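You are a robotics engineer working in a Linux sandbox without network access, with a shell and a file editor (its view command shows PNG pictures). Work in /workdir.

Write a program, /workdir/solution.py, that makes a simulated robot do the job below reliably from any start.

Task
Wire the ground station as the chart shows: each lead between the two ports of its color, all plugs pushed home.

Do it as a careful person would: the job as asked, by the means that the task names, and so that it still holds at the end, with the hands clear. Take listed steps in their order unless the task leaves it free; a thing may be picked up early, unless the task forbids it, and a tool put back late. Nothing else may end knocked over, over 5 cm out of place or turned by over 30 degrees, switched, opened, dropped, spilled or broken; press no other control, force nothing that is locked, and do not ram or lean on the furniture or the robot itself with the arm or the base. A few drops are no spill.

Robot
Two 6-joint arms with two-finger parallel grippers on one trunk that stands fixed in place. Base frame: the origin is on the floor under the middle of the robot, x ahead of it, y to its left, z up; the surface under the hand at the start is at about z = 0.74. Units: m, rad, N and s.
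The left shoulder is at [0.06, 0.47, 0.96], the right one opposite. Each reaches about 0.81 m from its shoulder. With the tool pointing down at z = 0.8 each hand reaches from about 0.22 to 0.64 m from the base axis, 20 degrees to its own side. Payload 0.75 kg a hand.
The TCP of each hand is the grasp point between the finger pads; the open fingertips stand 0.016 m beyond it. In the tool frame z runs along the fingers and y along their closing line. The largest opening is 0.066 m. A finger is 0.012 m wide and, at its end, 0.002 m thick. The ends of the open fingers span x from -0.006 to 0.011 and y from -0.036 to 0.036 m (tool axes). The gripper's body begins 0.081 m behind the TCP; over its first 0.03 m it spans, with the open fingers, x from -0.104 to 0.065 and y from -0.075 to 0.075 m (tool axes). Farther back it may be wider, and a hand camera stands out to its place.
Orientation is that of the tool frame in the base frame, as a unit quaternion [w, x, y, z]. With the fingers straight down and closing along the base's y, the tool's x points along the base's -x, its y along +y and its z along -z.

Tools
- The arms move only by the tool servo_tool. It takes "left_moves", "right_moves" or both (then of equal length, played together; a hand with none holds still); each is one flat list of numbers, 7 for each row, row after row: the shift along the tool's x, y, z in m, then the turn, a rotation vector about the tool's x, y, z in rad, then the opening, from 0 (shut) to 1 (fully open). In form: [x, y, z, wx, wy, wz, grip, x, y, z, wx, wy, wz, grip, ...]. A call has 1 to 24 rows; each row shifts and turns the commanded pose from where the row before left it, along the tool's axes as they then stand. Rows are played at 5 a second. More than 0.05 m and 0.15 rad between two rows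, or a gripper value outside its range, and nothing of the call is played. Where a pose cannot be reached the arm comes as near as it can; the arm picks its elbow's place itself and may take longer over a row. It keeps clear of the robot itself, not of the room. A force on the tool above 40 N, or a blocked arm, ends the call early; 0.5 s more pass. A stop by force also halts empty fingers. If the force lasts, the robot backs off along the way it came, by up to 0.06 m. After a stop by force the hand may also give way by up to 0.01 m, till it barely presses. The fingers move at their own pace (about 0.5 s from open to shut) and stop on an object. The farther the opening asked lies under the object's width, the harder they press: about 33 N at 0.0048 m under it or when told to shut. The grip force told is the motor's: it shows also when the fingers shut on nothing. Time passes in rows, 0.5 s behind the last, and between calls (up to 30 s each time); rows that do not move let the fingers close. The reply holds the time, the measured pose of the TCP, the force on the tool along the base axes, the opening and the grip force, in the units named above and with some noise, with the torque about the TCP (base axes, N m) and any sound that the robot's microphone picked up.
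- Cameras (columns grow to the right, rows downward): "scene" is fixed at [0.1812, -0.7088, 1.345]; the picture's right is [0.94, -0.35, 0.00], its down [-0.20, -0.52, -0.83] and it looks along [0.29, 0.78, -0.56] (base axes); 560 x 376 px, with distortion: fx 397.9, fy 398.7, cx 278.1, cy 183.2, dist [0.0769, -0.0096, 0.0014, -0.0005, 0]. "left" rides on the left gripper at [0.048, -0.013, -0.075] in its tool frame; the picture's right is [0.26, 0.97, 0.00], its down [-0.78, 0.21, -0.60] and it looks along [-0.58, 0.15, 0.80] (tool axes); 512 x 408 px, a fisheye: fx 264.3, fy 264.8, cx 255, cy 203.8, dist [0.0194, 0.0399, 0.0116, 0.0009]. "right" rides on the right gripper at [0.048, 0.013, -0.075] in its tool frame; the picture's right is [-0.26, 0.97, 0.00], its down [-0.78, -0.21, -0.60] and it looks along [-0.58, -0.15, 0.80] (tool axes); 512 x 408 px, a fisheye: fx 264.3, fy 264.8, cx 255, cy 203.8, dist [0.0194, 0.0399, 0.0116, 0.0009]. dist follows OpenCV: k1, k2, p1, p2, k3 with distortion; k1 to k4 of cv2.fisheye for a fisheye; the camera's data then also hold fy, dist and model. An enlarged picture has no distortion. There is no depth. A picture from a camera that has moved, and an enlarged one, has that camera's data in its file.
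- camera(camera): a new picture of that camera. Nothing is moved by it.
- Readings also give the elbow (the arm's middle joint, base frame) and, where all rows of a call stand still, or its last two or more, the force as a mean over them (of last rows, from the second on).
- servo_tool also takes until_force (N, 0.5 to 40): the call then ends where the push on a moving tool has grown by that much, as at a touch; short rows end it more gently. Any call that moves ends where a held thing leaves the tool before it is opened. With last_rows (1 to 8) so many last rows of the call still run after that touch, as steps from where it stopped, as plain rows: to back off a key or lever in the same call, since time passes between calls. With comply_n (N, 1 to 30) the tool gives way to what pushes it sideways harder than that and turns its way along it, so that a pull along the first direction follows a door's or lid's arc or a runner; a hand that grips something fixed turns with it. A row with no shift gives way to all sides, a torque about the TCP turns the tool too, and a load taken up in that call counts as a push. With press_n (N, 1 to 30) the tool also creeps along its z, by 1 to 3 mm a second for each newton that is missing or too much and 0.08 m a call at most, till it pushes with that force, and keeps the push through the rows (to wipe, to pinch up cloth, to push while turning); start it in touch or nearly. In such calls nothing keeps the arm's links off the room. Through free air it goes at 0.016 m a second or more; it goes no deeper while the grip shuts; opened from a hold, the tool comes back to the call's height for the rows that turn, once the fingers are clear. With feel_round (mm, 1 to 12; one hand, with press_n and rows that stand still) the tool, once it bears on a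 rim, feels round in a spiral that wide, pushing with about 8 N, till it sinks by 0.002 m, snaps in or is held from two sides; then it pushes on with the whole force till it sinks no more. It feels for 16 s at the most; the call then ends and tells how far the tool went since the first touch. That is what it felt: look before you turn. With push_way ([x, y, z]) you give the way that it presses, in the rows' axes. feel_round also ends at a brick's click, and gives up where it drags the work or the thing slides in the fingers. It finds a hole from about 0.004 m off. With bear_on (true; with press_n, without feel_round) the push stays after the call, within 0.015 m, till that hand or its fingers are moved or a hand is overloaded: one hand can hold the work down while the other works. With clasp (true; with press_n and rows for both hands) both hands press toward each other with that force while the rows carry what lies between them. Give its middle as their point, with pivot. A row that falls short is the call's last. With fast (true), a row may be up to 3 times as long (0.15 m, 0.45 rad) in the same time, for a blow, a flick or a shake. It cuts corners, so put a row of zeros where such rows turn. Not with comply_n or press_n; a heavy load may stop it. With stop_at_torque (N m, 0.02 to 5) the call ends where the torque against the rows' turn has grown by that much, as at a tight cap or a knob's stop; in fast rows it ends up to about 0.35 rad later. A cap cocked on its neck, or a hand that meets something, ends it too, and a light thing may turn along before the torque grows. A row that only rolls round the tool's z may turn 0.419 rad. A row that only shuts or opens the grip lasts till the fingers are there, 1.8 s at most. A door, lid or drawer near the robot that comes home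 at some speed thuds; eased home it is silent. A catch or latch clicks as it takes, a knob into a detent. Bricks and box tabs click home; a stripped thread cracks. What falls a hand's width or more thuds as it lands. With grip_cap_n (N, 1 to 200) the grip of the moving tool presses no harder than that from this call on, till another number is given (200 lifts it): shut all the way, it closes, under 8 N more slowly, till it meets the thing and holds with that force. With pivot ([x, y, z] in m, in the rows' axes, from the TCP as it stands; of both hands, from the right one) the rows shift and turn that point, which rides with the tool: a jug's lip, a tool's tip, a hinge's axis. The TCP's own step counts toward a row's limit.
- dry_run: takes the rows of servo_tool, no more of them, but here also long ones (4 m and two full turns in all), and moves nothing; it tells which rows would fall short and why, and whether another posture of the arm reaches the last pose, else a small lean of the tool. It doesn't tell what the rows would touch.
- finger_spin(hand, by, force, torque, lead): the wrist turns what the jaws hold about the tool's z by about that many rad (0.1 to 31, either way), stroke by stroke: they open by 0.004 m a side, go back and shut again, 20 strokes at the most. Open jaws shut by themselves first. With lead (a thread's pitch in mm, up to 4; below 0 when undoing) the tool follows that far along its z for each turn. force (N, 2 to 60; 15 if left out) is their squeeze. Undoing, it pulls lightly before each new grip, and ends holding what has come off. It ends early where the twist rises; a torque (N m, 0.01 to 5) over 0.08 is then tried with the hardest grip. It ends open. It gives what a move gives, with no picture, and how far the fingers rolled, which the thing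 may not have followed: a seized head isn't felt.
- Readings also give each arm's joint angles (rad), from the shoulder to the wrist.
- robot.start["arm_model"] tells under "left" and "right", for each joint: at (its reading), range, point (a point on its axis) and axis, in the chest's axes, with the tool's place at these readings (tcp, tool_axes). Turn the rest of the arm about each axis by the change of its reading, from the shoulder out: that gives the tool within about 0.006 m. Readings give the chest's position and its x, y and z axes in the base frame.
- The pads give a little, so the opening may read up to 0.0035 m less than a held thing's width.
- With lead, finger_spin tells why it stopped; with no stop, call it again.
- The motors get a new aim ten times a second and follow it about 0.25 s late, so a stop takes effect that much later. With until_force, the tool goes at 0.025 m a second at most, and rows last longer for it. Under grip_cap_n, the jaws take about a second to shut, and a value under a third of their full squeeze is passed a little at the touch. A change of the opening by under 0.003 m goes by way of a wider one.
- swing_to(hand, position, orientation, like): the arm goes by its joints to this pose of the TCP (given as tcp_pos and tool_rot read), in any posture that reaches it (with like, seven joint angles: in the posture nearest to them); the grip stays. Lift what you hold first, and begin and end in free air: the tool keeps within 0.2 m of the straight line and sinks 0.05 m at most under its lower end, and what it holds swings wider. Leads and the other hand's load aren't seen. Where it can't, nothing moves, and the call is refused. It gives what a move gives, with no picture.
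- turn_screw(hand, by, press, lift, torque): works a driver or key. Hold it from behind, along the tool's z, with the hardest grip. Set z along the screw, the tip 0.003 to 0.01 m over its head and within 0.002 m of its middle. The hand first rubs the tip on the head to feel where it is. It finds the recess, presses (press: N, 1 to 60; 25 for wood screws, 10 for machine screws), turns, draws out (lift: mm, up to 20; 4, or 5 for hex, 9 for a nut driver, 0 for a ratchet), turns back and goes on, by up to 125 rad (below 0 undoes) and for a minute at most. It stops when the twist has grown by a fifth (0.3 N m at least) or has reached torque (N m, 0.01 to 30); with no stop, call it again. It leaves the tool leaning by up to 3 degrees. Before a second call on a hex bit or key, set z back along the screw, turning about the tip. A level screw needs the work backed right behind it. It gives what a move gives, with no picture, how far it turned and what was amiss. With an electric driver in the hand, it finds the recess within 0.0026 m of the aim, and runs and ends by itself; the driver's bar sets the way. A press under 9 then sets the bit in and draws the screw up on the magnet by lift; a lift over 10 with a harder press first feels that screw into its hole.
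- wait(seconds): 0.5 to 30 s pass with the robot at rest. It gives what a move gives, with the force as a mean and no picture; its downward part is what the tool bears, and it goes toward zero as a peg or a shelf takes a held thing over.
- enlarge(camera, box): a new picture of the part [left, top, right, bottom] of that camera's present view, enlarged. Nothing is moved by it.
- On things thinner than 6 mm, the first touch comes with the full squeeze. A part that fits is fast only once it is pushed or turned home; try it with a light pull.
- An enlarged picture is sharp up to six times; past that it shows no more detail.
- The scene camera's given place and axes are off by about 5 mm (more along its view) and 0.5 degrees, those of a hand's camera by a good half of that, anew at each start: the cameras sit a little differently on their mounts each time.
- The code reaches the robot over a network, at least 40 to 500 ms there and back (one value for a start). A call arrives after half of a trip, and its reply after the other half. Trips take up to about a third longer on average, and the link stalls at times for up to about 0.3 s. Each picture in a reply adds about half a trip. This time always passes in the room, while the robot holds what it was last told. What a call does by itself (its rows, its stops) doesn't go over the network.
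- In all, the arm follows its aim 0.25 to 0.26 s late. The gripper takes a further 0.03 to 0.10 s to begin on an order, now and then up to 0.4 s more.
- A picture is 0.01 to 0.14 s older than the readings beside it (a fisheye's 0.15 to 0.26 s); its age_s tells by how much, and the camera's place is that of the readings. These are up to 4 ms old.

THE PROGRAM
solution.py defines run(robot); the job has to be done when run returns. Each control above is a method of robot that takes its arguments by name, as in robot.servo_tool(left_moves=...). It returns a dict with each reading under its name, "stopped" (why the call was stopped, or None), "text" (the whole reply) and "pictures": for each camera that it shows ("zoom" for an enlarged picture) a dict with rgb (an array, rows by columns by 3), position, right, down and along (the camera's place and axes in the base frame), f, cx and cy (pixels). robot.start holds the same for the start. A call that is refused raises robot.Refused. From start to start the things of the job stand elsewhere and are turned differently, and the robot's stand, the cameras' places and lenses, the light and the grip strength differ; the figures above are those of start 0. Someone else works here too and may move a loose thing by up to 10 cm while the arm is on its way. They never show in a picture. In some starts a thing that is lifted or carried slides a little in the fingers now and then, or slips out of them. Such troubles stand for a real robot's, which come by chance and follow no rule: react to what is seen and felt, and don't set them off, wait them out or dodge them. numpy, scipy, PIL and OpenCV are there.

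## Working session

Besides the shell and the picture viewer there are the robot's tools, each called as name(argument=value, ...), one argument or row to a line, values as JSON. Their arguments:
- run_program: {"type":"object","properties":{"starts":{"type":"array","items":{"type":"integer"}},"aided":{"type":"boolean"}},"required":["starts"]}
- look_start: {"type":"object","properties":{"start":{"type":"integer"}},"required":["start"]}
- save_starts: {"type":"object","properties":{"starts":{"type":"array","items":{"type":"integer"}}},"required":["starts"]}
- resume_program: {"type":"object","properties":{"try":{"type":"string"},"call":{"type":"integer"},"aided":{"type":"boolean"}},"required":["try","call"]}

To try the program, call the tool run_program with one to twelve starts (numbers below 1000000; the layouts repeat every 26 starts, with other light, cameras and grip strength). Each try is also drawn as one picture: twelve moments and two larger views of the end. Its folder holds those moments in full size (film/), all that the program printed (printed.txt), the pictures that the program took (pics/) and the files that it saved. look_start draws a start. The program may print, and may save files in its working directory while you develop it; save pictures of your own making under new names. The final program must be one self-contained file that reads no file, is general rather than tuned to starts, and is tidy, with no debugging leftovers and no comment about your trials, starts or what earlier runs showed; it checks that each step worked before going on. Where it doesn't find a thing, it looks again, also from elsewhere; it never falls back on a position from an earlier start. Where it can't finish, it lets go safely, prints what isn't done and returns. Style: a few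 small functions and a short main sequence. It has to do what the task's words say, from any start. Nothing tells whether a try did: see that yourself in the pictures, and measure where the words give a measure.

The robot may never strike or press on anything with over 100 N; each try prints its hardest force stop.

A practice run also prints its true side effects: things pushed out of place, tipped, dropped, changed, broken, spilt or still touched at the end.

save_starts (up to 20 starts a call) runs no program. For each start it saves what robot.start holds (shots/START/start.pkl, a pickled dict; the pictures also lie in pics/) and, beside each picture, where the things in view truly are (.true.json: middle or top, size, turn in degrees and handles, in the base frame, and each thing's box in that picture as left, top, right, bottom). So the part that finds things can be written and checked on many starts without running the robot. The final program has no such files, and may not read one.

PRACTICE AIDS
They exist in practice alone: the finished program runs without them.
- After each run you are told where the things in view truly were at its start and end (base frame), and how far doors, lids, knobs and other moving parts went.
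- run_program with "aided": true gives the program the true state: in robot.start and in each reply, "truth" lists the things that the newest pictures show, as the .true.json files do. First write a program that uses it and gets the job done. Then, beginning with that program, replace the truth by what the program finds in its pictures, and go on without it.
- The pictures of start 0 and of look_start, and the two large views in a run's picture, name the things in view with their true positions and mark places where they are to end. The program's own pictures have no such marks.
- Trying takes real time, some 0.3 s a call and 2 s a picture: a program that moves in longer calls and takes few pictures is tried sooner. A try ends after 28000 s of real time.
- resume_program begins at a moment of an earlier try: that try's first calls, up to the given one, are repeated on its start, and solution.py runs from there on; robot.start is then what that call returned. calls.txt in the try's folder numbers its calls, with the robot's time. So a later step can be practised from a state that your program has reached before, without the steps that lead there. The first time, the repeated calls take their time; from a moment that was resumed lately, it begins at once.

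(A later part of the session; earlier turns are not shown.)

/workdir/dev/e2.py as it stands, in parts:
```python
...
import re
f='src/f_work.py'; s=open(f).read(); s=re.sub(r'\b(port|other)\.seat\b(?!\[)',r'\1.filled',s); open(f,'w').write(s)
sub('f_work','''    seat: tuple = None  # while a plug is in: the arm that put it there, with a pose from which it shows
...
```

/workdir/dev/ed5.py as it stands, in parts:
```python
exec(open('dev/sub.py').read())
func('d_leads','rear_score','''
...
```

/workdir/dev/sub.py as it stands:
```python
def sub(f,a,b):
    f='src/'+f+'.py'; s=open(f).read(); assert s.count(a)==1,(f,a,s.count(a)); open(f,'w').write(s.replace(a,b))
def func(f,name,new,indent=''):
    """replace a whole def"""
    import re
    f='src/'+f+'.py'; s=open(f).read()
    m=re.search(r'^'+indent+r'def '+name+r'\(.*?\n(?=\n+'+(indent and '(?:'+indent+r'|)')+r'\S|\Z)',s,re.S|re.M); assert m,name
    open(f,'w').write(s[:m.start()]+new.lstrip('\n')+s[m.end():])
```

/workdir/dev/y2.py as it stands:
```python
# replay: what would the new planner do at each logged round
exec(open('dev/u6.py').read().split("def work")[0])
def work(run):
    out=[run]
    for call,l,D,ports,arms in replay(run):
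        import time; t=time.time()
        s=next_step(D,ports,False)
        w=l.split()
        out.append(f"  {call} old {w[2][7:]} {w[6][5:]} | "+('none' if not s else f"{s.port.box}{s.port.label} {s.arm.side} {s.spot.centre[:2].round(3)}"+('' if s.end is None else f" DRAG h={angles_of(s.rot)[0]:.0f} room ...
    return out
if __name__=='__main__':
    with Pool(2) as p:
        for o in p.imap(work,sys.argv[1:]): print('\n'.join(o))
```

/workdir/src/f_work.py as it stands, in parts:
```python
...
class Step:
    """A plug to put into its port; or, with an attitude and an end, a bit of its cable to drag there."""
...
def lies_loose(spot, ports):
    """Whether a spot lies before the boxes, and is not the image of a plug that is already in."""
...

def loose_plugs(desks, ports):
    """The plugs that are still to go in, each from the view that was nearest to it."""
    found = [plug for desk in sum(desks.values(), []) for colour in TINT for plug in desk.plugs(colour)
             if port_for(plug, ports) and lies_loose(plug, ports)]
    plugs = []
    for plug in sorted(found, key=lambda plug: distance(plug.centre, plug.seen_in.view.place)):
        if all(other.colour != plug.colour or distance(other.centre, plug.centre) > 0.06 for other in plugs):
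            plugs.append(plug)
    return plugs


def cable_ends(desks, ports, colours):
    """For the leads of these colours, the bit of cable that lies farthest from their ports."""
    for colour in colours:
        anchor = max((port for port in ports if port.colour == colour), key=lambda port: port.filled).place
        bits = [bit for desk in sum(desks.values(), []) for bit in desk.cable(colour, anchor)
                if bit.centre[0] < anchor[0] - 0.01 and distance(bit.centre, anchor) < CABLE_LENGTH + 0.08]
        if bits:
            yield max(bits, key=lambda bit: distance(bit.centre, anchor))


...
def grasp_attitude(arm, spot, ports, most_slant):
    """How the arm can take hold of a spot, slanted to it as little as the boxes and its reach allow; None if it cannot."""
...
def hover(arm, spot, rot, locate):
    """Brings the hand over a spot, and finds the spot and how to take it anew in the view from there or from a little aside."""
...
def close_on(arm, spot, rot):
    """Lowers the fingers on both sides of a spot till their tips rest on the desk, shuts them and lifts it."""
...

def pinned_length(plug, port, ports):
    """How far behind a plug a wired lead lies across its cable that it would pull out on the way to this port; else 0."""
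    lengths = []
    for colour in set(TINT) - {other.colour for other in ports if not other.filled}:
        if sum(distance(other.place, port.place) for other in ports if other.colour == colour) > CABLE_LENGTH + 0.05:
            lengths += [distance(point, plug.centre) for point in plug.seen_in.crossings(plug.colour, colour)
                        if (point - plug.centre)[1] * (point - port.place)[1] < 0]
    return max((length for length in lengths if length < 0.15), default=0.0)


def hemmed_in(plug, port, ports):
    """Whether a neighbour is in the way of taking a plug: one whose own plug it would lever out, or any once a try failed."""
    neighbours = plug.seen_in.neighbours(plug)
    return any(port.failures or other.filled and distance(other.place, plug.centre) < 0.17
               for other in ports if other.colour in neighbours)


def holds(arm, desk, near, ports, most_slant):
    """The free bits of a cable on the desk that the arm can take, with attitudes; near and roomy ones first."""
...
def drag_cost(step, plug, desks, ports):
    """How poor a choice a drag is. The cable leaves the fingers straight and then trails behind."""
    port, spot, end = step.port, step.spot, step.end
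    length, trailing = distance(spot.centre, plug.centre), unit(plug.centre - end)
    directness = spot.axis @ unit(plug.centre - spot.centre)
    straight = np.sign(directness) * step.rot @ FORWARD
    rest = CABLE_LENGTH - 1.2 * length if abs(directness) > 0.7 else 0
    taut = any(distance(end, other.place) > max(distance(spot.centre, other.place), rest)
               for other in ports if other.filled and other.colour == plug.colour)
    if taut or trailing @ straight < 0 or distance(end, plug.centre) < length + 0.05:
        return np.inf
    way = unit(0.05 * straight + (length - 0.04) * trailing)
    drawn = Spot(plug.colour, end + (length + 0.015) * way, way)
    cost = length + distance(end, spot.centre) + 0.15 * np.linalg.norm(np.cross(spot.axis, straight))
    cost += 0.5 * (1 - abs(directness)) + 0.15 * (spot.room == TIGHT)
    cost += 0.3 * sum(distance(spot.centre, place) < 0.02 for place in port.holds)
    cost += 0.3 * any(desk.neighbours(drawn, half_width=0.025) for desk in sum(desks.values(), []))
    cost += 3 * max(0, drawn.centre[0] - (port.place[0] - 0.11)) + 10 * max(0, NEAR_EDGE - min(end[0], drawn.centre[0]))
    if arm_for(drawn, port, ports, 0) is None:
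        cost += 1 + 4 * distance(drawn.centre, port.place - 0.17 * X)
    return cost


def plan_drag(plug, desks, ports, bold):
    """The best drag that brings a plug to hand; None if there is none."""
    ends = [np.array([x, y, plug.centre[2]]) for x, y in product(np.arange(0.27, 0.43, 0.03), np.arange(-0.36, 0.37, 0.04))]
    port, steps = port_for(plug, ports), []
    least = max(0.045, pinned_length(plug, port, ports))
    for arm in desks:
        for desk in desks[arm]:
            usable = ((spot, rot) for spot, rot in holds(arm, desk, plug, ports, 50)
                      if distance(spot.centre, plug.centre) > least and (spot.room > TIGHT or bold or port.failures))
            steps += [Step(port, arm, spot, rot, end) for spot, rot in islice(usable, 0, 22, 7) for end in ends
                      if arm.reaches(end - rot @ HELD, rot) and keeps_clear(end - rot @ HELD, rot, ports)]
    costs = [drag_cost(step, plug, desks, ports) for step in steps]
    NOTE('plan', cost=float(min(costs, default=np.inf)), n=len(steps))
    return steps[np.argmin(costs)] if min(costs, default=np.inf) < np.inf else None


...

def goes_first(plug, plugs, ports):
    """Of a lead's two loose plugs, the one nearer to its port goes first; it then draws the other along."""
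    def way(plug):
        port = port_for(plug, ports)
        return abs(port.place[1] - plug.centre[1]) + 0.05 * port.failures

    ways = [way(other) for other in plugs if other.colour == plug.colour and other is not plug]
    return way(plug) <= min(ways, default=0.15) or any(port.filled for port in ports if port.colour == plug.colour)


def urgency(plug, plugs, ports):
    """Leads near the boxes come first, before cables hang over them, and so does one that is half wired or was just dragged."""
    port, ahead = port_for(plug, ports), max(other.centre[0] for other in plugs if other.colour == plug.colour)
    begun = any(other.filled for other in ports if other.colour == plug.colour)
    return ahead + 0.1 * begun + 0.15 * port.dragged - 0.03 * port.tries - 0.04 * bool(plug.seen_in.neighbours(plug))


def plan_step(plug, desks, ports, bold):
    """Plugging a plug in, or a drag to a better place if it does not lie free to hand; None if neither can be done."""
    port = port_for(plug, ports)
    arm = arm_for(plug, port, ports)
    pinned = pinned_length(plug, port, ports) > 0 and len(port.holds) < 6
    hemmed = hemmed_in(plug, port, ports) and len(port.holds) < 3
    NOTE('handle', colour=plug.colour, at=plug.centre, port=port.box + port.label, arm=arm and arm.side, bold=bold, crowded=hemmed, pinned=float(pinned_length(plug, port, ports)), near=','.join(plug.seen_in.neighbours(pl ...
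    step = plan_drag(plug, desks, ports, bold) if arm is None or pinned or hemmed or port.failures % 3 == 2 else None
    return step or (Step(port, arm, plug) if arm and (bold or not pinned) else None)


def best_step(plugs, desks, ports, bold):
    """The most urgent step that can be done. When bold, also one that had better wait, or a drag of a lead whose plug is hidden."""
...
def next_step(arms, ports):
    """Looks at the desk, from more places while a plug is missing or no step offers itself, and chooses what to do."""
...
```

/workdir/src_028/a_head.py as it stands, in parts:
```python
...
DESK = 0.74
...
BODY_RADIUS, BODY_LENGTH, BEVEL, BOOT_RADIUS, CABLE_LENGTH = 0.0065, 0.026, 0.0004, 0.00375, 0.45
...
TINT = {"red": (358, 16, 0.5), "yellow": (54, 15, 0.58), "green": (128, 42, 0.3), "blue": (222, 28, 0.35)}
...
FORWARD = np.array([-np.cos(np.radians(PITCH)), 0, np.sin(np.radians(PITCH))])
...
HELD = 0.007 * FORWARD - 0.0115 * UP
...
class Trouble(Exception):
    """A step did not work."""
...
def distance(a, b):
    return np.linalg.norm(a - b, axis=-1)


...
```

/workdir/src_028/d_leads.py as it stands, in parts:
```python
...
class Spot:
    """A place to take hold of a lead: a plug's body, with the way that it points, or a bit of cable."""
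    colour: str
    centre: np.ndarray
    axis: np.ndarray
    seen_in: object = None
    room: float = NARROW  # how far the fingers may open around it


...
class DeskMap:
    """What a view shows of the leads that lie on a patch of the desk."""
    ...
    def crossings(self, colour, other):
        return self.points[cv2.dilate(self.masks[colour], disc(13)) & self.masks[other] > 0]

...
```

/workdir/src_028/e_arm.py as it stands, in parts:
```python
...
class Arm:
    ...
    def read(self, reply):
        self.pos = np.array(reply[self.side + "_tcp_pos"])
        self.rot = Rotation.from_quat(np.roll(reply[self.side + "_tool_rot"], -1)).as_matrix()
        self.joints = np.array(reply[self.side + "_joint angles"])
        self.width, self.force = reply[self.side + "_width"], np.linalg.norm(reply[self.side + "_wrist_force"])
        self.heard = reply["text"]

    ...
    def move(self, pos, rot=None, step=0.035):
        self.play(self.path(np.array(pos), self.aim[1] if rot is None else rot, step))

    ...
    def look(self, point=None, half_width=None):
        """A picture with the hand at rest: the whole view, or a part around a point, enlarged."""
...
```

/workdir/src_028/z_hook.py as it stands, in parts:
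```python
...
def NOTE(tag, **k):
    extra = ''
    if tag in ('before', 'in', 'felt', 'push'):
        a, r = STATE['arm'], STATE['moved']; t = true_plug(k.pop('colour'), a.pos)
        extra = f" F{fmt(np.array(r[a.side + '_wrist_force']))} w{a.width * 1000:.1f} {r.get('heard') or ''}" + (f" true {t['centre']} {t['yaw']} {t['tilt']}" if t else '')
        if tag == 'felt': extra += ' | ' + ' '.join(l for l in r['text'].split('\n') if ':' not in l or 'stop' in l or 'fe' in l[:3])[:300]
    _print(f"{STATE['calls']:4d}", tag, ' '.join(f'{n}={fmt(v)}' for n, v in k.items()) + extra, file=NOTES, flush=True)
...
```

```bash
cd /workdir && cat > /tmp/ed.py <<'EOF'
exec(open('dev/sub.py').read())
sub('d_leads','''    seen_in: object = None
''','''    seen_in: object = None
    port: object = None  # where that plug is to go
''')
func('f_work','port_for','')
func('f_work','loose_plugs','''
def port_for(plug, plugs, ports):
    """Of the free ports of a plug's colour, the one toward which it lies, given that the lead's other plug needs the other."""
    def gap(plug, port):
        return (port.place - plug.centre - 0.3 * plug.axis)[1] ** 2

    partners = [other for other in plugs if other.colour == plug.colour and other is not plug]
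    return min((port for port in ports if port.colour == plug.colour and not port.filled),
               key=lambda port: gap(plug, port) - sum(gap(other, port) for other in partners[:1]))


def loose_plugs(desks, ports):
    """The plugs that are still to go in, each from the view that was nearest to it."""
    wanted, plugs = sorted({port.colour for port in ports if not port.filled}), []
    found = [plug for desk in sum(desks.values(), []) for colour in wanted for plug in desk.plugs(colour) if lies_loose(plug, ports)]
    for plug in sorted(found, key=lambda plug: distance(plug.centre, plug.seen_in.view.place)):
        if all(other.colour != plug.colour or distance(other.centre, plug.centre) > 0.06 for other in plugs):
            plugs.append(plug)
    return [replace(plug, port=port_for(plug, plugs, ports)) for plug in plugs]
''')
sub('f_work','''            yield max(bits, key=lambda bit: distance(bit.centre, anchor))
''','''            end = max(bits, key=lambda bit: distance(bit.centre, anchor))
            yield replace(end, port=port_for(end, [], ports))
''')
func('f_work','pinned_length','''
def pinned_length(plug, ports):
    """How far behind a plug a wired lead lies across its cable that it would pull out on the way to its port; else 0."""
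    lengths, goal = [], plug.port.place
    for colour in set(TINT) - {port.colour for port in ports if not port.filled}:
        if sum(distance(port.place, goal) for port in ports if port.colour == colour) > CABLE_LENGTH + 0.05:
            lengths += [distance(point, plug.centre) for point in plug.seen_in.crossings(plug.colour, colour)
                        if (point - plug.centre)[1] * (point - goal)[1] < 0]
    return max((length for length in lengths if length < 0.15), default=0.0)
''')
func('f_work','hemmed_in','''
def hemmed_in(plug, ports):
    """Whether a neighbour is in the way of taking a plug: one whose own plug it would lever out, or any once a try failed."""
    neighbours = plug.seen_in.neighbours(plug)
    return any(plug.port.failures or port.filled and distance(port.place, plug.centre) < 0.17
               for port in ports if port.colour in neighbours)
''')
sub('f_work','drawn = Spot(plug.colour, end + (length + 0.015) * way, way)','drawn = replace(plug, centre=end + (length + 0.015) * way, axis=way)')
sub('f_work','if arm_for(drawn, port, ports, 0) is None:','if arm_for(drawn, ports, 0) is None:')
sub('f_work','''    port, steps = port_for(plug, ports), []
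    least = max(0.045, pinned_length(plug, port, ports))
''','''    port, least, steps = plug.port, max(0.045, pinned_length(plug, ports)), []
''')
func('f_work','drag','''
def drag(arm, planned, rot, end, ports):
    """Takes a lead by its cable, near the planned spot, and drags it along the desk."""
    def locate(desk, spot):
        near = ((bit, rot) for bit, rot in holds(arm, desk, spot, ports, 60) if distance(bit.centre, planned.centre) < 0.055)
        return next(near, (None, None))

    spot, rot = hover(arm, planned, rot, locate)
    for height in (0.032, 0.018):
        arm.move(spot.centre - rot @ HELD + height * Z, rot)
        spot, rot = locate(DeskMap(arm.look(), spot.centre, (0.05, 0.05)), spot)
        if rot is None:
            raise Trouble(f"from close by, the {planned.colour} cable did not lie to hand")
    close_on(arm, replace(spot, centre=spot.centre + 0.004 * rot @ FORWARD), rot)
    arm.move((*(end - rot @ HELD)[:2], DESK + 0.045), step=0.015)
    NOTE('dragged', w=arm.width * 1000, room=spot.room * 1000)
''')
func('f_work','arm_for','''
def arm_for(plug, ports, most_slant=20):
    """The arm that reaches a plug's port and can take the plug most squarely; None if there is none."""
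    arms = sorted(plug.port.views, key=lambda arm: distance(arm.shoulder, plug.centre))
    return next((arm for slant in range(0, most_slant + 1, 10) for arm in arms
                 if grasp_attitude(arm, plug, ports, slant) is not None), None)
''')
func('f_work','goes_first','''
def goes_first(plug, plugs, ports):
    """Of a lead's two loose plugs, the one nearer to its port goes first; it then draws the other along."""
    def way(plug):
        return abs(plug.port.place[1] - plug.centre[1]) + 0.05 * plug.port.failures

    ways = [way(other) for other in plugs if other.colour == plug.colour and other is not plug]
    return way(plug) <= min(ways, default=0.15) or any(port.filled for port in ports if port.colour == plug.colour)
''')
func('f_work','urgency','''
def urgency(plug, plugs, ports):
    """Leads near the boxes come first, before cables hang over them, and so does one that is half wired or was just dragged."""
    ahead = max(other.centre[0] for other in plugs if other.colour == plug.colour) + 0.03 * (arm_for(plug, ports) is None)
    begun = any(port.filled for port in ports if port.colour == plug.colour)
    return ahead + 0.1 * begun + 0.15 * plug.port.dragged - 0.03 * plug.port.tries - 0.04 * bool(plug.seen_in.neighbours(plug))
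''')
func('f_work','plan_step','''
def plan_step(plug, desks, ports, bold):
    """Plugging a plug in, or a drag to a better place if it does not lie free to hand; None if neither can be done."""
    port, arm = plug.port, arm_for(plug, ports)
    pinned = pinned_length(plug, ports) > 0 and len(port.holds) < 6
    hemmed = hemmed_in(plug, ports) and len(port.holds) < 3
    NOTE('handle', colour=plug.colour, at=plug.centre, port=port.box + port.label, arm=arm and arm.side, bold=bold, crowded=hemmed, pinned=float(pinned_length(plug, ports)), near=','.join(plug.seen_in.neighbours(plug)))
    step = plan_drag(plug, desks, ports, bold) if arm is None or pinned or hemmed or port.failures % 3 == 2 else None
    return step or (Step(port, arm, plug) if arm and (bold or not pinned) else None)
''')
import re
s=open('src/f_work.py').read(); open('src/f_work.py','w').write(re.sub(r'\n{4,}','\n\n\n',s))
s=open('dev/y2.py').read(); open('dev/y2.py','w').write(s.replace("s=next_step(D,ports,False)","s=best_step(loose_plugs(D,ports),D,ports,False)"))
EOF
python3 /tmp/ed.py && ./mk.sh; grep -n "port_for\|Spot(" src/*.py | cut -c1-170; timeout 550 python3 dev/y2.py 028_start137 028_start136
```

```text
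src/d_leads.py:86:        plugs = [max((Spot(colour, blob.mean(0), way * long_axis(blob), self) for way in (1, -1)), key=self.rear_score)
src/d_leads.py:96:                yield Spot(colour, bit.mean(0), long_axis(bit), self)
src/d_leads.py:119:        return Spot(guess.colour, guess.centre + change[:3], twist @ guess.axis)
src/d_leads.py:153:        start = Spot(guess.colour, guess.centre + nearer * (view.place - guess.centre), unit(guess.axis + slope * Z))
src/f_work.py:108:def port_for(plug, plugs, ports):
src/f_work.py:125:    return [replace(plug, port=port_for(plug, plugs, ports)) for plug in plugs]
src/f_work.py:136:            yield replace(end, port=port_for(end, [], ports))
src/f_work.py:200:    guess = Spot(colour, arm.pos + arm.rot @ HELD, arm.rot @ FORWARD)
src/f_work.py:277:    guess, skew = Spot(port.colour, pos + rot @ HELD, rot @ FORWARD), port.views[arm][1]
028_start137
  101 old yellow RECEIVERAV | RECEIVERDC left [0.475 0.226] DRAG h=68 room=0.026 -> [0.39 0.2 ] 1.0s
  179 old yellow RECORDERIN | RECORDERIN right [ 0.464 -0.216] 0.1s
  261 old red RECEIVERDC | RECEIVERDC left [0.469 0.155] DRAG h=-70 room=0.026 -> [0.39 0.12] 0.7s
  332 old red RECEIVERDC | RECEIVERDC right [ 0.405 -0.177] DRAG h=92 room=0.026 -> [ 0.36 -0.24] 0.3s
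  399 old red RECEIVERDC | RECEIVERDC left [0.411 0.156] DRAG h=52 room=0.026 -> [0.33 0.16] 1.0s
  466 old red RECEIVERDC | RECEIVERDC left [ 0.349 -0.084] DRAG h=-71 room=0.026 -> [ 0.33 -0.16] 0.3s
  533 old blue MONITORDC | MONITORDC right [ 0.379 -0.191] 0.1s
  557 old red RECEIVERDC | RECEIVERDC right [ 0.362 -0.231] DRAG h=83 room=0.026 -> [ 0.33 -0.28] 0.4s
  633 old red RECEIVERDC | RECEIVERDC right [ 0.358 -0.231] DRAG h=84 room=0.026 -> [ 0.33 -0.28] 0.3s
  705 old blue MONITORDC | RECEIVERDC right [0.395 0.102] DRAG h=81 room=0.026 -> [0.39 0.04] 0.9s
  793 old blue POWERB | POWERB left [0.347 0.2  ] 0.1s
  870 old red RECEIVERDC | RECEIVERDC left [0.387 0.091] DRAG h=-104 room=0.026 -> [0.39 0.04] 1.3s
  952 old red POWERA | POWERA right [ 0.36  -0.034] DRAG h=92 room=0.026 -> [0.3  0.04] 1.0s
  1045 old red POWERA | RECEIVERDC left [0.409 0.212] DRAG h=-8 room=0.026 -> [0.3 0.2] 1.5s
  1134 old red POWERA | RECEIVERDC left [0.367 0.182] 0.1s
  1214 old red RECEIVERDC | MONITORAV right [ 0.272 -0.167] 0.2s
  1214 old green MONITORAV | MONITORAV right [ 0.272 -0.167] 0.2s
  1298 old green RECORDEROUT | RECORDEROUT right [0.267 0.105] 0.2s
  1382 old red RECEIVERDC | none 0.2s
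  1406 old red RECEIVERDC | RECEIVERDC right [ 0.373 -0.082] DRAG h=-77 room=0.026 -> [ 0.3  -0.04] 0.2s
  1513 old red RECEIVERDC | RECEIVERDC left [0.371 0.051] DRAG h=-92 room=0.026 -> [0.42 0.24] 0.5s
  1616 old red RECEIVERDC | RECEIVERDC left [0.37  0.041] DRAG h=-104 room=0.026 -> [0.3  0.12] 0.5s
  1736 old blue MONITORDC | MONITORDC right [ 0.44  -0.054] DRAG h=-43 room=0.026 -> [ 0.33 -0.08] 1.0s
  1853 old blue MONITORDC | RECEIVERDC left [0.342 0.072] 0.1s
  1970 old blue MONITORDC | RECEIVERDC left [0.342 0.071] 0.1s
  2054 old blue POWERB | RECEIVERDC left [0.342 0.071] 0.1s
  2132 old red RECEIVERDC | RECEIVERDC left [0.357 0.098] DRAG h=-79 room=0.026 -> [0.36 0.16] 0.2s
  2237 old red RECEIVERDC | RECEIVERDC left [0.352 0.119] DRAG h=98 room=0.026 -> [0.42 0.24] 0.3s
  2340 old red RECEIVERDC | RECEIVERDC left [0.365 0.137] DRAG h=-80 room=0.026 -> [0.36 0.28] 0.3s
028_start136
  101 old yellow RECEIVERAV | RECEIVERAV left [0.493 0.154] DRAG h=40 room=0.026 -> [0.33 0.16] 1.9s
  152 old yellow RECEIVERAV | RECEIVERDC left [0.469 0.259] DRAG h=66 room=0.026 -> [0.36 0.2 ] 2.3s
  230 old red RECEIVERDC | RECEIVERDC left [0.458 0.154] DRAG h=72 room=0.026 -> [0.3  0.08] 0.6s
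  291 old red RECEIVERDC | RECEIVERDC left [0.33 0.14] DRAG h=37 room=0.026 -> [ 0.33 -0.  ] 0.7s
  359 old yellow RECORDERIN | RECORDERIN right [ 0.39  -0.171] 0.1s
  444 old red RECEIVERDC | RECEIVERDC left [0.359 0.159] 0.1s
  518 old red POWERA | POWERA left [ 0.454 -0.083] 0.1s
  600 old blue MONITORDC | MONITORDC right [ 0.332 -0.163] 0.0s
  676 old blue POWERB | POWERB left [0.358 0.251] 0.0s
  768 old green MONITORAV | MONITORAV right [ 0.272 -0.19 ] 0.0s
  855 old green RECORDEROUT | RECORDEROUT right [0.286 0.15 ] 0.0s
```

```bash
cd /workdir && ls && wc -l src/*.py && cat mk.sh
```

```text
dev
grid.py
mk.sh
mont.py
mont2.py
pics
runs
shots
solution.py
src
src_016
src_017
src_022
src_024
src_025
src_026
src_028
start0
v
   88 src/a_head.py
   32 src/b_view.py
   90 src/c_face.py
  161 src/d_leads.py
  146 src/e_arm.py
  556 src/f_work.py
   56 src/z_hook.py
 1129 total
#!/bin/bash
cd /workdir; cat src/[a-y]_*.py src/z_hook.py > solution.py; python3 -m pyflakes solution.py 2>/dev/null; python3 -c "import ast;ast.parse(open('solution.py').read())"
```

```bash
cd /workdir && cat src/a_head.py src/b_view.py src/c_face.py
```

```text
"""Wires the ground station: finds the boxes by their lettering, then plugs in the leads, one plug at a time."""
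from dataclasses import dataclass, field, replace
from itertools import chain, islice, product

import cv2
import numpy as np
from scipy.optimize import least_squares
from scipy.spatial.transform import Rotation

# The chart: for each box, its ports from left to right with the colour of their lead.
CHART = {
    "RECEIVER": (("DC", "red"), ("AV", "yellow")),
    "POWER": (("A", "red"), ("B", "blue")),
    "RECORDER": (("IN", "yellow"), ("OUT", "green")),
    "MONITOR": (("DC", "blue"), ("AV", "green")),
}

# Sizes of the things, in m.
DESK = 0.74
LOW_BOX, TALL_BOX, SMALL_THING = 0.1, 0.17, 0.06  # heights that the hand keeps over them
PORT_HEIGHT, PORT_SPACING, LABEL_RISE, NAME_DROP = 0.04, 0.06, 0.0207, 0.0263
WORD_SIZE = {
    "DC": (0.0248, 0.0127), "AV": (0.0233, 0.0127), "A": (0.0122, 0.0127), "B": (0.0114, 0.0127),
    "IN": (0.0165, 0.0127), "OUT": (0.031, 0.011), "RECEIVER": (0.076, 0.0108), "POWER": (0.056, 0.0108),
    "RECORDER": (0.081, 0.0103), "MONITOR": (0.0715, 0.0108),
}
BODY_RADIUS, BODY_LENGTH, BEVEL, BOOT_RADIUS, CABLE_LENGTH = 0.0065, 0.026, 0.0004, 0.00375, 0.45
PIN_LENGTH = {"red": 0.01, "blue": 0.01, "yellow": 0.014, "green": 0.014}
HOLE_RADIUS = {"red": 0.00325, "blue": 0.00325, "yellow": 0.00225, "green": 0.00225}

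# The leads' colours (hue and its spread in degrees, least saturation), once the desk is balanced to WOOD.
TINT = {"red": (358, 16, 0.5), "yellow": (54, 15, 0.58), "green": (128, 42, 0.3), "blue": (222, 28, 0.35)}
WOOD = np.array([1.2, 1.0, 0.73])
# The mix of the logarithms of red, green and blue that sets each colour off from the desk and the boxes.
CHROMA = {"red": (1, -1.7, 0.7), "yellow": (-0.4, 1.2, -0.8), "green": (-0.7, 1, -0.3), "blue": (-0.4, -0.4, 0.8)}

# The hand holds a plug with its fingers pitched forward. In tool axes: where the plug points, what is up for it,
# where its body's middle lies, and the hand's outermost corners.
PITCH = 30.0
FORWARD = np.array([-np.cos(np.radians(PITCH)), 0, np.sin(np.radians(PITCH))])
UP = np.array([-FORWARD[2], 0, FORWARD[0]])
HELD = 0.007 * FORWARD - 0.0115 * UP
CORNERS = np.array([(x, side * y, z) for side in (1, -1) for x, y, z in (
    (-0.006, 0.015, 0.016), (0, 0.05, -0.04), (-0.025, 0.075, -0.081), (0.025, 0.075, -0.081),
    (-0.104, 0.03, -0.1), (0.065, 0.03, -0.07))])
# How far ahead of the base each corner has to stay for the robot's own body; the highest may come nearest.
LEAST_AHEAD = np.where(CORNERS[:, 0] < -0.1, 0.153, 0.182)
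FINGERTIP = np.array([0.0085, 0.033, 0.016])
WIDE, NARROW, TIGHT = 0.066, 0.026, 0.016  # openings of the fingers
CARRY_HEIGHT = DESK + 0.08
NEAR_EDGE = 0.29  # nearer to the robot than this, a lead is hard to take and may slide off the desk
JOINT_STIFFNESS = np.array([150, 250, 400, 26, 40, 10])  # N m per rad

# When a look finds nothing, the next is taken from this much farther forward, outward and up.
LOOK_SHIFTS = np.array([(0, 0, 0), (0.02, -0.06, 0), (-0.03, 0.07, 0.02)])
MOST_ROUNDS = 36

X, Y, Z = np.eye(3)


class Trouble(Exception):
    """A step did not work."""


def turn(vector):
    return Rotation.from_rotvec(vector).as_matrix()


def turn_between(start, end):
    return Rotation.from_matrix(end @ start.T).as_rotvec()


def unit(vector):
    return vector / np.linalg.norm(vector)


def distance(a, b):
    return np.linalg.norm(a - b, axis=-1)


def attitude(heading, roll, pitch=PITCH):
    """The tool's axes for a heading from +x, a roll about that heading and a forward pitch, in degrees."""
    return Rotation.from_euler("ZXY", [heading, roll, -pitch], degrees=True).as_matrix() @ np.diag([-1.0, 1, -1])


def angles_of(rot):
    return Rotation.from_matrix(rot @ np.diag([-1.0, 1, -1])).as_euler("ZXY", degrees=True) * (1, 1, -1)


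# ---------------------------------------------------------------- pictures

class View:
    """A picture from a hand camera, with the camera's place as the arm reads it."""

    def __init__(self, picture, balance=1.0, shift=0.0):
        self.rgb = np.float32(picture["rgb"] * balance / 255)
        self.place = np.array(picture["position"], float) + shift
        self.axes = np.array([picture[name] for name in ("right", "down", "along")], float)
        self.focal = np.array([picture["f"], picture.get("fy", picture["f"])])
        self.centre = np.array([picture["cx"], picture["cy"]])
        self.fisheye = picture["dist"] if picture.get("model") == "fisheye" else None

    def pixels(self, points):
        """Where points of the base frame show in the picture."""
        local = (points - self.place) @ self.axes.T
        across, depth = local[..., :2], local[..., 2:]
        if self.fisheye is None:
            return across / np.maximum(depth, 1e-4) * self.focal + self.centre
        radius = np.linalg.norm(across, axis=-1, keepdims=True) + 1e-12
        angle = np.arctan2(radius, depth)
        bent = angle * np.polyval([*self.fisheye[::-1], 1], angle ** 2)
        return across / radius * bent * self.focal + self.centre

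    def flatten(self, middle, right, down, half_size, step):
        """The picture laid on a plane, and the point that each of its cells stands for."""
        columns, rows = (np.arange(-round(half / step), round(half / step) + 1) * step for half in half_size)
        points = middle + columns[None, :, None] * right + rows[:, None, None] * down
        where = self.pixels(points).astype(np.float32)
        return cv2.remap(self.rgb, where, None, cv2.INTER_LINEAR, borderMode=cv2.BORDER_REPLICATE), points


# ---------------------------------------------------------------- the boxes

def face_marks(box):
    """The marks on a box's front as (word or hole radius, offset to the right, offset down)."""
    marks = [(box, 0.0, NAME_DROP)]
    for (label, colour), right in zip(CHART[box], (-PORT_SPACING / 2, PORT_SPACING / 2)):
        marks += [(label, right, -LABEL_RISE), (HOLE_RADIUS[colour], right, 0.0)]
    return marks


def mark_pattern(box, mark, step):
    """How bright a mark is against the face around it, on a grid of the given step."""
    fine = 0.0001
    if isinstance(mark, str):
        ink = cv2.putText(np.zeros((200, 1000), np.uint8), mark, (30, 150), cv2.FONT_HERSHEY_SIMPLEX, 5, 1, 22)
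        left, top, width, height = cv2.boundingRect(ink)
        size = np.rint(np.divide(WORD_SIZE[mark], fine)).astype(int)
        pattern = cv2.resize(ink[top:top + height, left:left + width].astype(np.float32), size)
        pattern *= 1 if box == "MONITOR" else -1
    else:
        cells = np.arange(-round(mark / fine) - 6, round(mark / fine) + 7) * fine
        radius = np.hypot(*np.meshgrid(cells, cells))
        rim, hole = (radius > mark) & (radius < mark + 0.0006), radius <= mark
        pattern = np.float32(rim if box == "MONITOR" else 0.3 * rim - hole)
    pattern = cv2.GaussianBlur(np.pad(pattern, 20), (0, 0), 0.4 * step / fine)
    size = np.array(pattern.shape[::-1])
    cells = 2 * (size * fine / step // 2).astype(int) + 1
    shift = (cells - 1) / 2 - (size - 1) / 2 * fine / step
    return cv2.warpAffine(pattern, np.c_[np.eye(2) * fine / step, shift], cells)


def face_pattern(box, step):
    pattern = np.zeros((2 * round(0.036 / step) + 1, 2 * round(0.049 / step) + 1), np.float32)
    for mark, right, down in face_marks(box):
        part = mark_pattern(box, mark, step)
        shift = (np.subtract(pattern.shape, part.shape) / 2)[::-1] + np.divide((right, down), step)
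        pattern += cv2.warpAffine(part, np.c_[np.eye(2), shift], pattern.shape[::-1])
    return pattern


def relief(brightness, fine, coarse):
    """The details of a picture between two sizes, in cells."""
    return cv2.GaussianBlur(brightness, (0, 0), fine) - cv2.GaussianBlur(brightness, (0, 0), coarse)


def best_match(brightness, points, pattern):
    """The score and the middle point of the place that looks most like the pattern."""
    scores = cv2.matchTemplate(brightness, pattern, cv2.TM_CCOEFF_NORMED)
    _, score, _, (column, row) = cv2.minMaxLoc(scores)
    return score, points[row + len(pattern) // 2, column + pattern.shape[1] // 2]


def spot_faces(view, nearest=0.14):
    """For each box, the score and the rough middle of the best match of its front in the view."""
    step, found = 0.001, {box: (0.0, None) for box in CHART}
    patterns = {box: relief(face_pattern(box, step), 1, 4) for box in CHART}
    for ahead in np.geomspace(nearest, 2.7 * nearest, 26):
        for lean in (-0.07, 0, 0.07):
            middle = np.array([view.place[0] + ahead, view.place[1], DESK + PORT_HEIGHT])
            flat, points = view.flatten(middle, turn(lean * X) @ -Y, turn(lean * X) @ -Z, (0.14, 0.07), step)
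            details = relief(flat.max(2), 1, 4)
            for box, pattern in patterns.items():
                found[box] = max(found[box], best_match(details, points, pattern), key=lambda match: match[0])
    return found


def find_mark(view, box, mark, expected, skew, reach):
    """The score and the place of one mark, sought on the face within reach of where it is expected."""
    step = 0.0002
    pattern = mark_pattern(box, mark, step)
    flat, points = view.flatten(expected, skew @ -Y, skew @ -Z, np.array(pattern.shape[::-1]) * step / 2 + reach, step)
    return best_match(cv2.GaussianBlur(flat.max(2), (0, 0), 1), points, pattern)


def fit_face(view, box, middle):
    """A score, and the middle and the skew of a box's front as this view has them. A finger may hide one mark."""
    marks = face_marks(box)
    offsets = np.array([(0, -right, -down) for _, right, down in marks])
    pose = np.r_[middle, 0, 0, 0]

    def places(pose):
        return pose[:3] + offsets @ turn(pose[3:]).T

    for reach in (0.007, 0.004, 0.002):
        scores, seen = zip(*(find_mark(view, box, mark, place, turn(pose[3:]), reach)
                             for (mark, _, _), place in zip(marks, places(pose))))
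        seen = view.pixels(np.array(seen))
        pose = least_squares(lambda p: np.r_[(view.pixels(places(p)) - seen).ravel(), 5 * p[3:]], pose, loss="soft_l1").x
    return sorted(scores)[1], pose[:3], turn(pose[3:])
```

```bash
cd /workdir && cat src/d_leads.py src/e_arm.py
```

```text
# ---------------------------------------------------------------- the leads

@dataclass
class Spot:
    """A place to take hold of a lead: a plug's body, with the way that it points, or a bit of cable."""
    colour: str
    centre: np.ndarray
    axis: np.ndarray
    seen_in: object = None
    port: object = None  # where that plug is to go
    room: float = NARROW  # how far the fingers may open around it


def colour_mask(rgb, colour):
    hue, saturation, value = cv2.split(cv2.cvtColor(rgb, cv2.COLOR_RGB2HSV))
    middle, spread, least = TINT[colour]
    return np.uint8((np.abs((hue - middle + 180) % 360 - 180) < spread) & (saturation > least) & (value > 0.12))


def white_balance(view):
    """The gains that give the desk, which fills the near side of the view, the colour WOOD."""
    near = view.rgb[:len(view.rgb) // 3].reshape(-1, 3)
    wood = near[(near[:, 0] > 0.3) & (near[:, 0] < 0.98) & (near[:, 0] > 1.2 * near[:, 2])]
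    return WOOD / np.median(wood / wood[:, 1:2], axis=0) if len(wood) > 500 else 1.0


def disc(diameter):
    return cv2.getStructuringElement(cv2.MORPH_ELLIPSE, (diameter, diameter))


def long_axis(points):
    return np.linalg.svd(points - points.mean(0), full_matrices=False)[2][0]


class DeskMap:
    """What a view shows of the leads that lie on a patch of the desk."""
    STEP = 0.001

    def __init__(self, view, middle, half_size):
        self.view = view
        rgb, self.points = view.flatten(np.r_[middle[:2], DESK + BODY_RADIUS], X, Y, half_size, self.STEP)
        where = view.pixels(self.points)
        inside = ((where > 0) & (where < np.array(view.rgb.shape[1::-1]) - 1)).all(2)
        inside[[0, -1]] = inside[:, [0, -1]] = False
        self.masks = {colour: colour_mask(rgb, colour) & inside for colour in TINT}
        self.others = {colour: sum(self.masks.values()) - mask for colour, mask in self.masks.items()}
        self.brightness = rgb.max(2)

    def around(self, layer, spot, along, across):
        """The cells of a layer within a rectangle that is given in a spot's own axes."""
        u, v = np.meshgrid(np.arange(*along, self.STEP), np.arange(*across, self.STEP))
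        places = spot.centre + u[..., None] * spot.axis + v[..., None] * np.cross(Z, spot.axis)
        cells = np.float32((places - self.points[0, 0])[..., :2] / self.STEP)
        return cv2.remap(np.float32(layer), cells, None, cv2.INTER_LINEAR, borderMode=cv2.BORDER_REPLICATE)

    def neighbours(self, spot, half_length=0.014, half_width=0.018):
        """The other leads that lie where the fingers would come down."""
        return {colour for colour, mask in self.masks.items() if colour != spot.colour
                and self.around(mask, spot, (-half_length, half_length), (-half_width, half_width)).sum() > 25}

    def rear_score(self, spot):
        """How clearly a dark boot follows on the rear of a body, with its cable behind it or another that may hide it."""
        body = np.median(self.around(self.brightness, spot, (-0.008, 0.008), (-0.004, 0.004)))
        boot = np.percentile(self.around(self.brightness, spot, (-0.026, -0.014), (-0.005, 0.005)), 15)
        own, other = (self.around(masks[spot.colour], spot, (-0.045, -0.028), (-width, width)).max(0).mean()
                      for masks, width in ((self.masks, 0.016), (self.others, 0.007)))
        return (1 - boot / body) * min(1, 0.25 + 2 * own + 0.5 * other)

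    def is_plug(self, spot):
        """Whether a spot has a boot and a thinner cable behind it, and no cable running on ahead."""
        cable, body, ahead = (np.median(self.around(self.masks[spot.colour], spot, along, (-0.012, 0.012)).sum(0))
                              for along in ((-0.044, -0.028), (-0.008, 0.008), (0.02, 0.04)))
        return self.rear_score(spot) > 0.42 and body > 1.3 * cable and ahead < 2

    def thick(self, colour):
        """The parts of one colour that are wider than a cable, also where a highlight or another cable runs across them."""
        return cv2.morphologyEx(cv2.morphologyEx(self.masks[colour], cv2.MORPH_CLOSE, disc(9)), cv2.MORPH_OPEN, disc(9))

    def crossings(self, colour, other):
        return self.points[cv2.dilate(self.masks[colour], disc(13)) & self.masks[other] > 0]

    def plugs(self, colour):
        count, labels = cv2.connectedComponents(self.thick(colour))
        blobs = [self.points[labels == label] for label in range(1, count)]
        plugs = [max((Spot(colour, blob.mean(0), way * long_axis(blob), self) for way in (1, -1)), key=self.rear_score)
                 for blob in blobs if 170 < len(blob) < 900]
        return [plug for plug in plugs if self.is_plug(plug)]

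    def cable(self, colour, near):
        """Bits of a lead's cable, those nearest to a point first."""
        points = self.points[self.masks[colour] > cv2.dilate(self.thick(colour), disc(25))]
        for point in points[np.argsort(distance(points, near))][::20]:
            bit = points[distance(points, point) < 0.012]
            if len(bit) > 40 and distance(bit.mean(0), point) < 0.004:
                yield Spot(colour, bit.mean(0), long_axis(bit), self)


def body_edges(plug, eye):
    """Points on the edges of a plug's colour as seen from the eye, and at each the way out of that colour."""
    side = unit(np.cross(plug.axis, eye - plug.centre))
    angles, half = np.linspace(0, np.pi, 15)[:, None], plug.axis * (BODY_LENGTH / 2 - BEVEL)
    arc = np.cos(angles) * side + np.sin(angles) * np.cross(side, plug.axis)
    flank, sides = np.linspace(-0.8, 0.8, 6)[:, None] * half, np.tile(side, (6, 1))
    ways = np.r_[arc, -arc, sides, -sides]
    body = np.r_[np.tile(half, (15, 1)), np.tile(-half, (15, 1)), flank, flank] + 0.99 * BODY_RADIUS * ways
    boot = BOOT_RADIUS * arc[1:-1] - plug.axis * BODY_LENGTH / 2
    return plug.centre + np.r_[body, boot], np.r_[ways, -arc[1:-1]]


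def fit_edges(view, guess):
    """Moves a guessed plug onto the edges in the picture. Returns the share of its outline that fits, and the plug."""
    millimetre = view.focal[0] * 0.001 / distance(guess.centre, view.place)
    tint = np.log(view.rgb + 0.04) @ np.float32(CHROMA[guess.colour])
    side = unit(np.cross(Z, guess.axis))

    def changed(change):
        twist = turn(change[3] * side + change[4] * np.cross(guess.axis, side))
        return Spot(guess.colour, guess.centre + change[:3], twist @ guess.axis)

    def contrast(points, ways, width):
        smooth = cv2.GaussianBlur(tint, (0, 0), 600 * width * millimetre)
        inner, outer = (cv2.remap(smooth, np.float32(view.pixels(points + sign * width * ways)), None, cv2.INTER_LINEAR)
                        for sign in (-1, 1))
        return inner - outer

    points, ways = body_edges(guess, view.place)
    steps = np.arange(-0.014, 0.0141, 0.001)
    shifts = np.array([a * view.axes[0] + b * view.axes[1] for a in steps for b in steps])
    scores = np.clip(contrast(points + shifts[:, None], ways, 0.001), -0.2, 0.5).sum(1)
    change = np.r_[shifts[scores.argmax()], 0, 0]
    for reach in (0.003, 0.002, 0.0012, 0.0006):
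        points, ways = body_edges(changed(change), view.place)
        tried = points + np.linspace(-reach, reach, 41)[:, None, None] * ways
        strength = contrast(tried, ways, max(reach / 6, 0.0002))
        edges, weights = view.pixels(tried[strength.argmax(0), range(len(points))]), np.clip(strength.max(0) / 0.25, 0, 1)
        outward = view.pixels(points + 0.001 * ways) - view.pixels(points)
        outward /= np.linalg.norm(outward, axis=1, keepdims=True) * millimetre

        def gaps(change):
            return ((view.pixels(body_edges(changed(change), view.place)[0]) - edges) * outward).sum(1)

        change += least_squares(lambda step: np.r_[weights * gaps(change + step), (change + step) * (30, 30, 30, 1, 1)],
                                np.zeros(5), loss="cauchy", f_scale=250 * reach, x_scale=(0.01, 0.01, 0.01, 0.5, 0.5)).x
    QUALITY[:] = [np.mean((weights > 0.5) & (np.abs(gaps(change)) < 0.35)), edges, weights]
    return np.mean((weights > 0.5) & (np.abs(gaps(change)) < 0.35)), changed(change)


def fit_body(view, guess):
    """The plug that fits the picture best near a guess; None if there is none."""
    best = 0.5, None
    for nearer, slope in ((0, 0), (0.15, 0), (0.1, 0.25), (-0.12, 0), (0, -0.2)):
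        start = Spot(guess.colour, guess.centre + nearer * (view.place - guess.centre), unit(guess.axis + slope * Z))
        best = max(best, fit_edges(view, start), key=lambda fit: fit[0])
        if best[0] > 0.7:
            break
    QUALITY[0] = best[0]
    return best[1]


QUALITY = []

# ---------------------------------------------------------------- the arms

def find_fingertip(view, pos, rot, side, near):
    """The score and the apparent place of an open finger's rear corner. The finger near the camera looks steeper."""
    inner, outer = (0.32, 0.35) if near else (0.65, 0.235)
    outward, back = np.meshgrid(*[np.arange(-70, 71) * 0.0002] * 2)
    finger = (outward > np.maximum(0, inner * (-back - 0.01))) & (back < -outer * outward)
    flat, points = view.flatten(pos + rot @ (FINGERTIP * (1, side, 1)), side * rot[:, 1], rot[:, 0], (0.025, 0.025), 0.0002)
    return best_match(relief(np.log(flat.max(2) + 0.05), 2, 8), points, relief(np.float32(~finger), 3, 8))


class Arm:
    """One arm. Its joints stick, so it keeps track of its command and of how far each joint trails it."""

    def __init__(self, robot, side):
        self.robot, self.side, self.sign = robot, side, 1 if side == "left" else -1
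        self.model = robot.start["arm_model"][side]
        self.shoulder = np.add(robot.start["chest position"], self.model["point"][1])
        self.read(robot.start)
        self.aim, self.opening = (self.pos, self.rot), WIDE
        self.trail = np.outer((-1, 1), (0.005, 0.011, 0.006, 0.006, 0.006, 0.005))
        self.lens = View(robot.start["pictures"][side])
        self.mount = self.rot.T @ (self.lens.place - self.pos), self.lens.axes @ self.rot
        self.balance, self.mount_error = white_balance(self.lens), np.zeros(3)

    def read(self, reply):
        self.pos = np.array(reply[self.side + "_tcp_pos"])
        self.rot = Rotation.from_quat(np.roll(reply[self.side + "_tool_rot"], -1)).as_matrix()
        self.joints = np.array(reply[self.side + "_joint angles"])
        self.width, self.force = reply[self.side + "_width"], np.linalg.norm(reply[self.side + "_wrist_force"])
        self.heard = reply["text"]

    def reaches(self, pos, rot):
        """Whether the pose lies clear of the body, and well within the arm's length and the wrist's range."""
        wrist = pos - 0.2 * rot[:, 2] - self.shoulder
        length = np.linalg.norm(wrist)
        if not 0.2 < length < 0.58 or any(pos[0] + CORNERS @ rot[0] < LEAST_AHEAD):
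            return False
        dip = np.arccos(length / 0.606) - np.arcsin(wrist[2] / length)
        forearm = Rotation.from_euler("ZY", [np.arctan2(wrist[1], wrist[0]), dip + np.pi / 2]).as_matrix()
        swivel, bend, spin = np.abs(Rotation.from_matrix(forearm.T @ rot).as_euler("ZYZ"))
        return swivel < 1.8 and 0.27 < bend < 2.1 and spin < 2.95

    def jacobian(self):
        rot, shift, joints = np.eye(3), np.zeros(3), []
        for angle, at, axis, point in zip(self.joints, *(self.model[name] for name in ("at", "axis", "point"))):
            if any(axis):
                axis, point = rot @ axis, rot @ point + shift
                joints.append((axis, point))
                step = turn(axis * (angle - at))
                rot, shift = step @ rot, step @ (shift - point) + point
        tcp = rot @ self.model["tcp"] + shift
        return np.array([[*np.cross(axis, tcp - point), *axis] for axis, point in joints]).T

    def joint_gap(self, pos, rot):
        """How far each joint has to go to bring the tool to a nearby pose."""
        return np.linalg.lstsq(self.jacobian(), np.r_[pos - self.pos, turn_between(self.rot, rot)], rcond=0.01)[0]

    def call(self, tool, **arguments):
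        try:
            return getattr(self.robot, tool)(**arguments)
        except self.robot.Refused as refusal:
            raise Trouble(f"the robot refused {tool}: {refusal}")

    def play(self, poses):
        for first in range(0, len(poses), 24):
            part, rows = poses[first:first + 24], []
            for (last_pos, last_rot), (pos, rot) in zip([self.aim] + part, part):
                rows += [*last_rot.T @ (pos - last_pos), *last_rot.T @ turn_between(last_rot, rot), self.opening / WIDE]
            reply = self.call("servo_tool", **{self.side + "_moves": [float(number) for number in rows]})
            self.read(reply)
            self.aim = part[-1]
            if reply["stopped"] or "out of reach" in reply["text"]:
                self.aim = self.pos, self.rot
                raise Trouble(f"the {self.side} arm did not get through: {reply['stopped'] or 'out of reach'}")

    def path(self, pos, rot, step):
        """Poses along a straight line. In a wide turn the fingers point farther down, which keeps the wrist bent."""
        start, first, last = self.aim[0], angles_of(self.aim[1]), angles_of(rot)
        dip = np.array([0, 0, min(first[2], last[2], abs(last[0] - first[0]) / 5)])
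        count = int(max(distance(pos, start) / step, (np.abs(last - first) + 2 * dip).sum() / 7)) + 1
        return [(start + (pos - start) * part, attitude(*first + (last - first) * part - dip * np.sin(np.pi * part)))
                for part in np.arange(1, count + 1) / count]

    def move(self, pos, rot=None, step=0.035):
        self.play(self.path(np.array(pos), self.aim[1] if rot is None else rot, step))

    def grip(self, opening):
        self.opening = opening
        self.play([self.aim])

    def nudge(self, pos, rot, learn=True, push=0.0):
        """Goes to a nearby pose, commanding each joint as far beyond it as it will trail and yield to a forward push."""
        gap, joints, jacobian = self.joint_gap(pos, rot), np.arange(6), self.jacobian()
        way, moving = np.int8(gap > 0), np.abs(gap) > (0.0004, 0.0004, 0.0005, 0.002, 0.0015, 0.004)
        trail = np.where(moving, self.trail[way, joints], self.trail.mean(0))
        beyond = jacobian @ (trail + push * jacobian[0] / JOINT_STIFFNESS)
        self.move(pos + beyond[:3], turn(beyond[3:]) @ rot, step=0.008)
        if learn:
            surprise = (self.joint_gap(*self.aim) - trail) * moving
            self.trail += 0.4 * surprise
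            self.trail[way, joints] += 0.4 * surprise

    def settle(self, pos, rot, within):
        for _ in range(5):
            self.nudge(pos, rot)
            if distance(self.pos, pos) < within:
                break
            if np.linalg.norm(turn_between(self.rot, rot)) < 0.015:
                rot = self.rot

    def look(self, point=None, half_width=None):
        """A picture with the hand at rest: the whole view, or a part around a point, enlarged."""
        self.play([self.aim])
        if point is None:
            picture = self.call("camera", camera=self.side)["pictures"][self.side]
        else:
            self.lens.place, self.lens.axes = self.pos + self.rot @ (self.mount[0] + self.mount_error), self.mount[1] @ self.rot.T
            middle = np.clip(self.lens.pixels(point), half_width, np.array(self.lens.rgb.shape[1::-1]) - half_width)
            box = [int(edge) for edge in (*middle - half_width, *middle + half_width)]
            picture = self.call("enlarge", camera=self.side, box=box)["pictures"]["zoom"]
        return View(picture, self.balance, self.rot @ self.mount_error)

    def calibrate(self):
        """Finds how far the camera sits off its mount, from where the open fingertips show in its picture."""
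        for x, y in ((0.29, 0.2), (0.27, 0.1), (0.33, 0.28)):
            self.move((x, y * self.sign, DESK + 0.2), attitude(0, 0, 0))
            view = self.look()
            scores, tips = zip(*(find_fingertip(view, self.pos, self.rot, side, side != self.sign) for side in (1, -1)))
            NOTE('tips', scores=np.array(scores) * 100)
            if min(scores) > 0.55:
                towards = self.rot.T @ (np.mean(tips, axis=0) - view.place) * WIDE / distance(*tips)
                self.mount_error = FINGERTIP * (1, 0, 1) - towards - self.rot.T @ (view.place - self.pos)
                NOTE('mount', error=self.mount_error * 1000)
                return

    def park(self):
        self.move(self.aim[0] + 0.02 * Z + max(0, DESK + 0.1 - self.aim[0][2]) * Z)
        self.move(np.array([np.clip(self.aim[0][0], 0.29, 0.36), self.aim[0][1], DESK + 0.18]))
        self.opening = WIDE
        self.move(np.array([0.29, 0.3 * self.sign, DESK + 0.23]), attitude(0, 0, 0))
        if distance(self.pos, self.aim[0]) > 0.025:
            NOTE('resync', off=(self.pos - self.aim[0]) * 1000)
            self.aim = self.pos, self.rot
```

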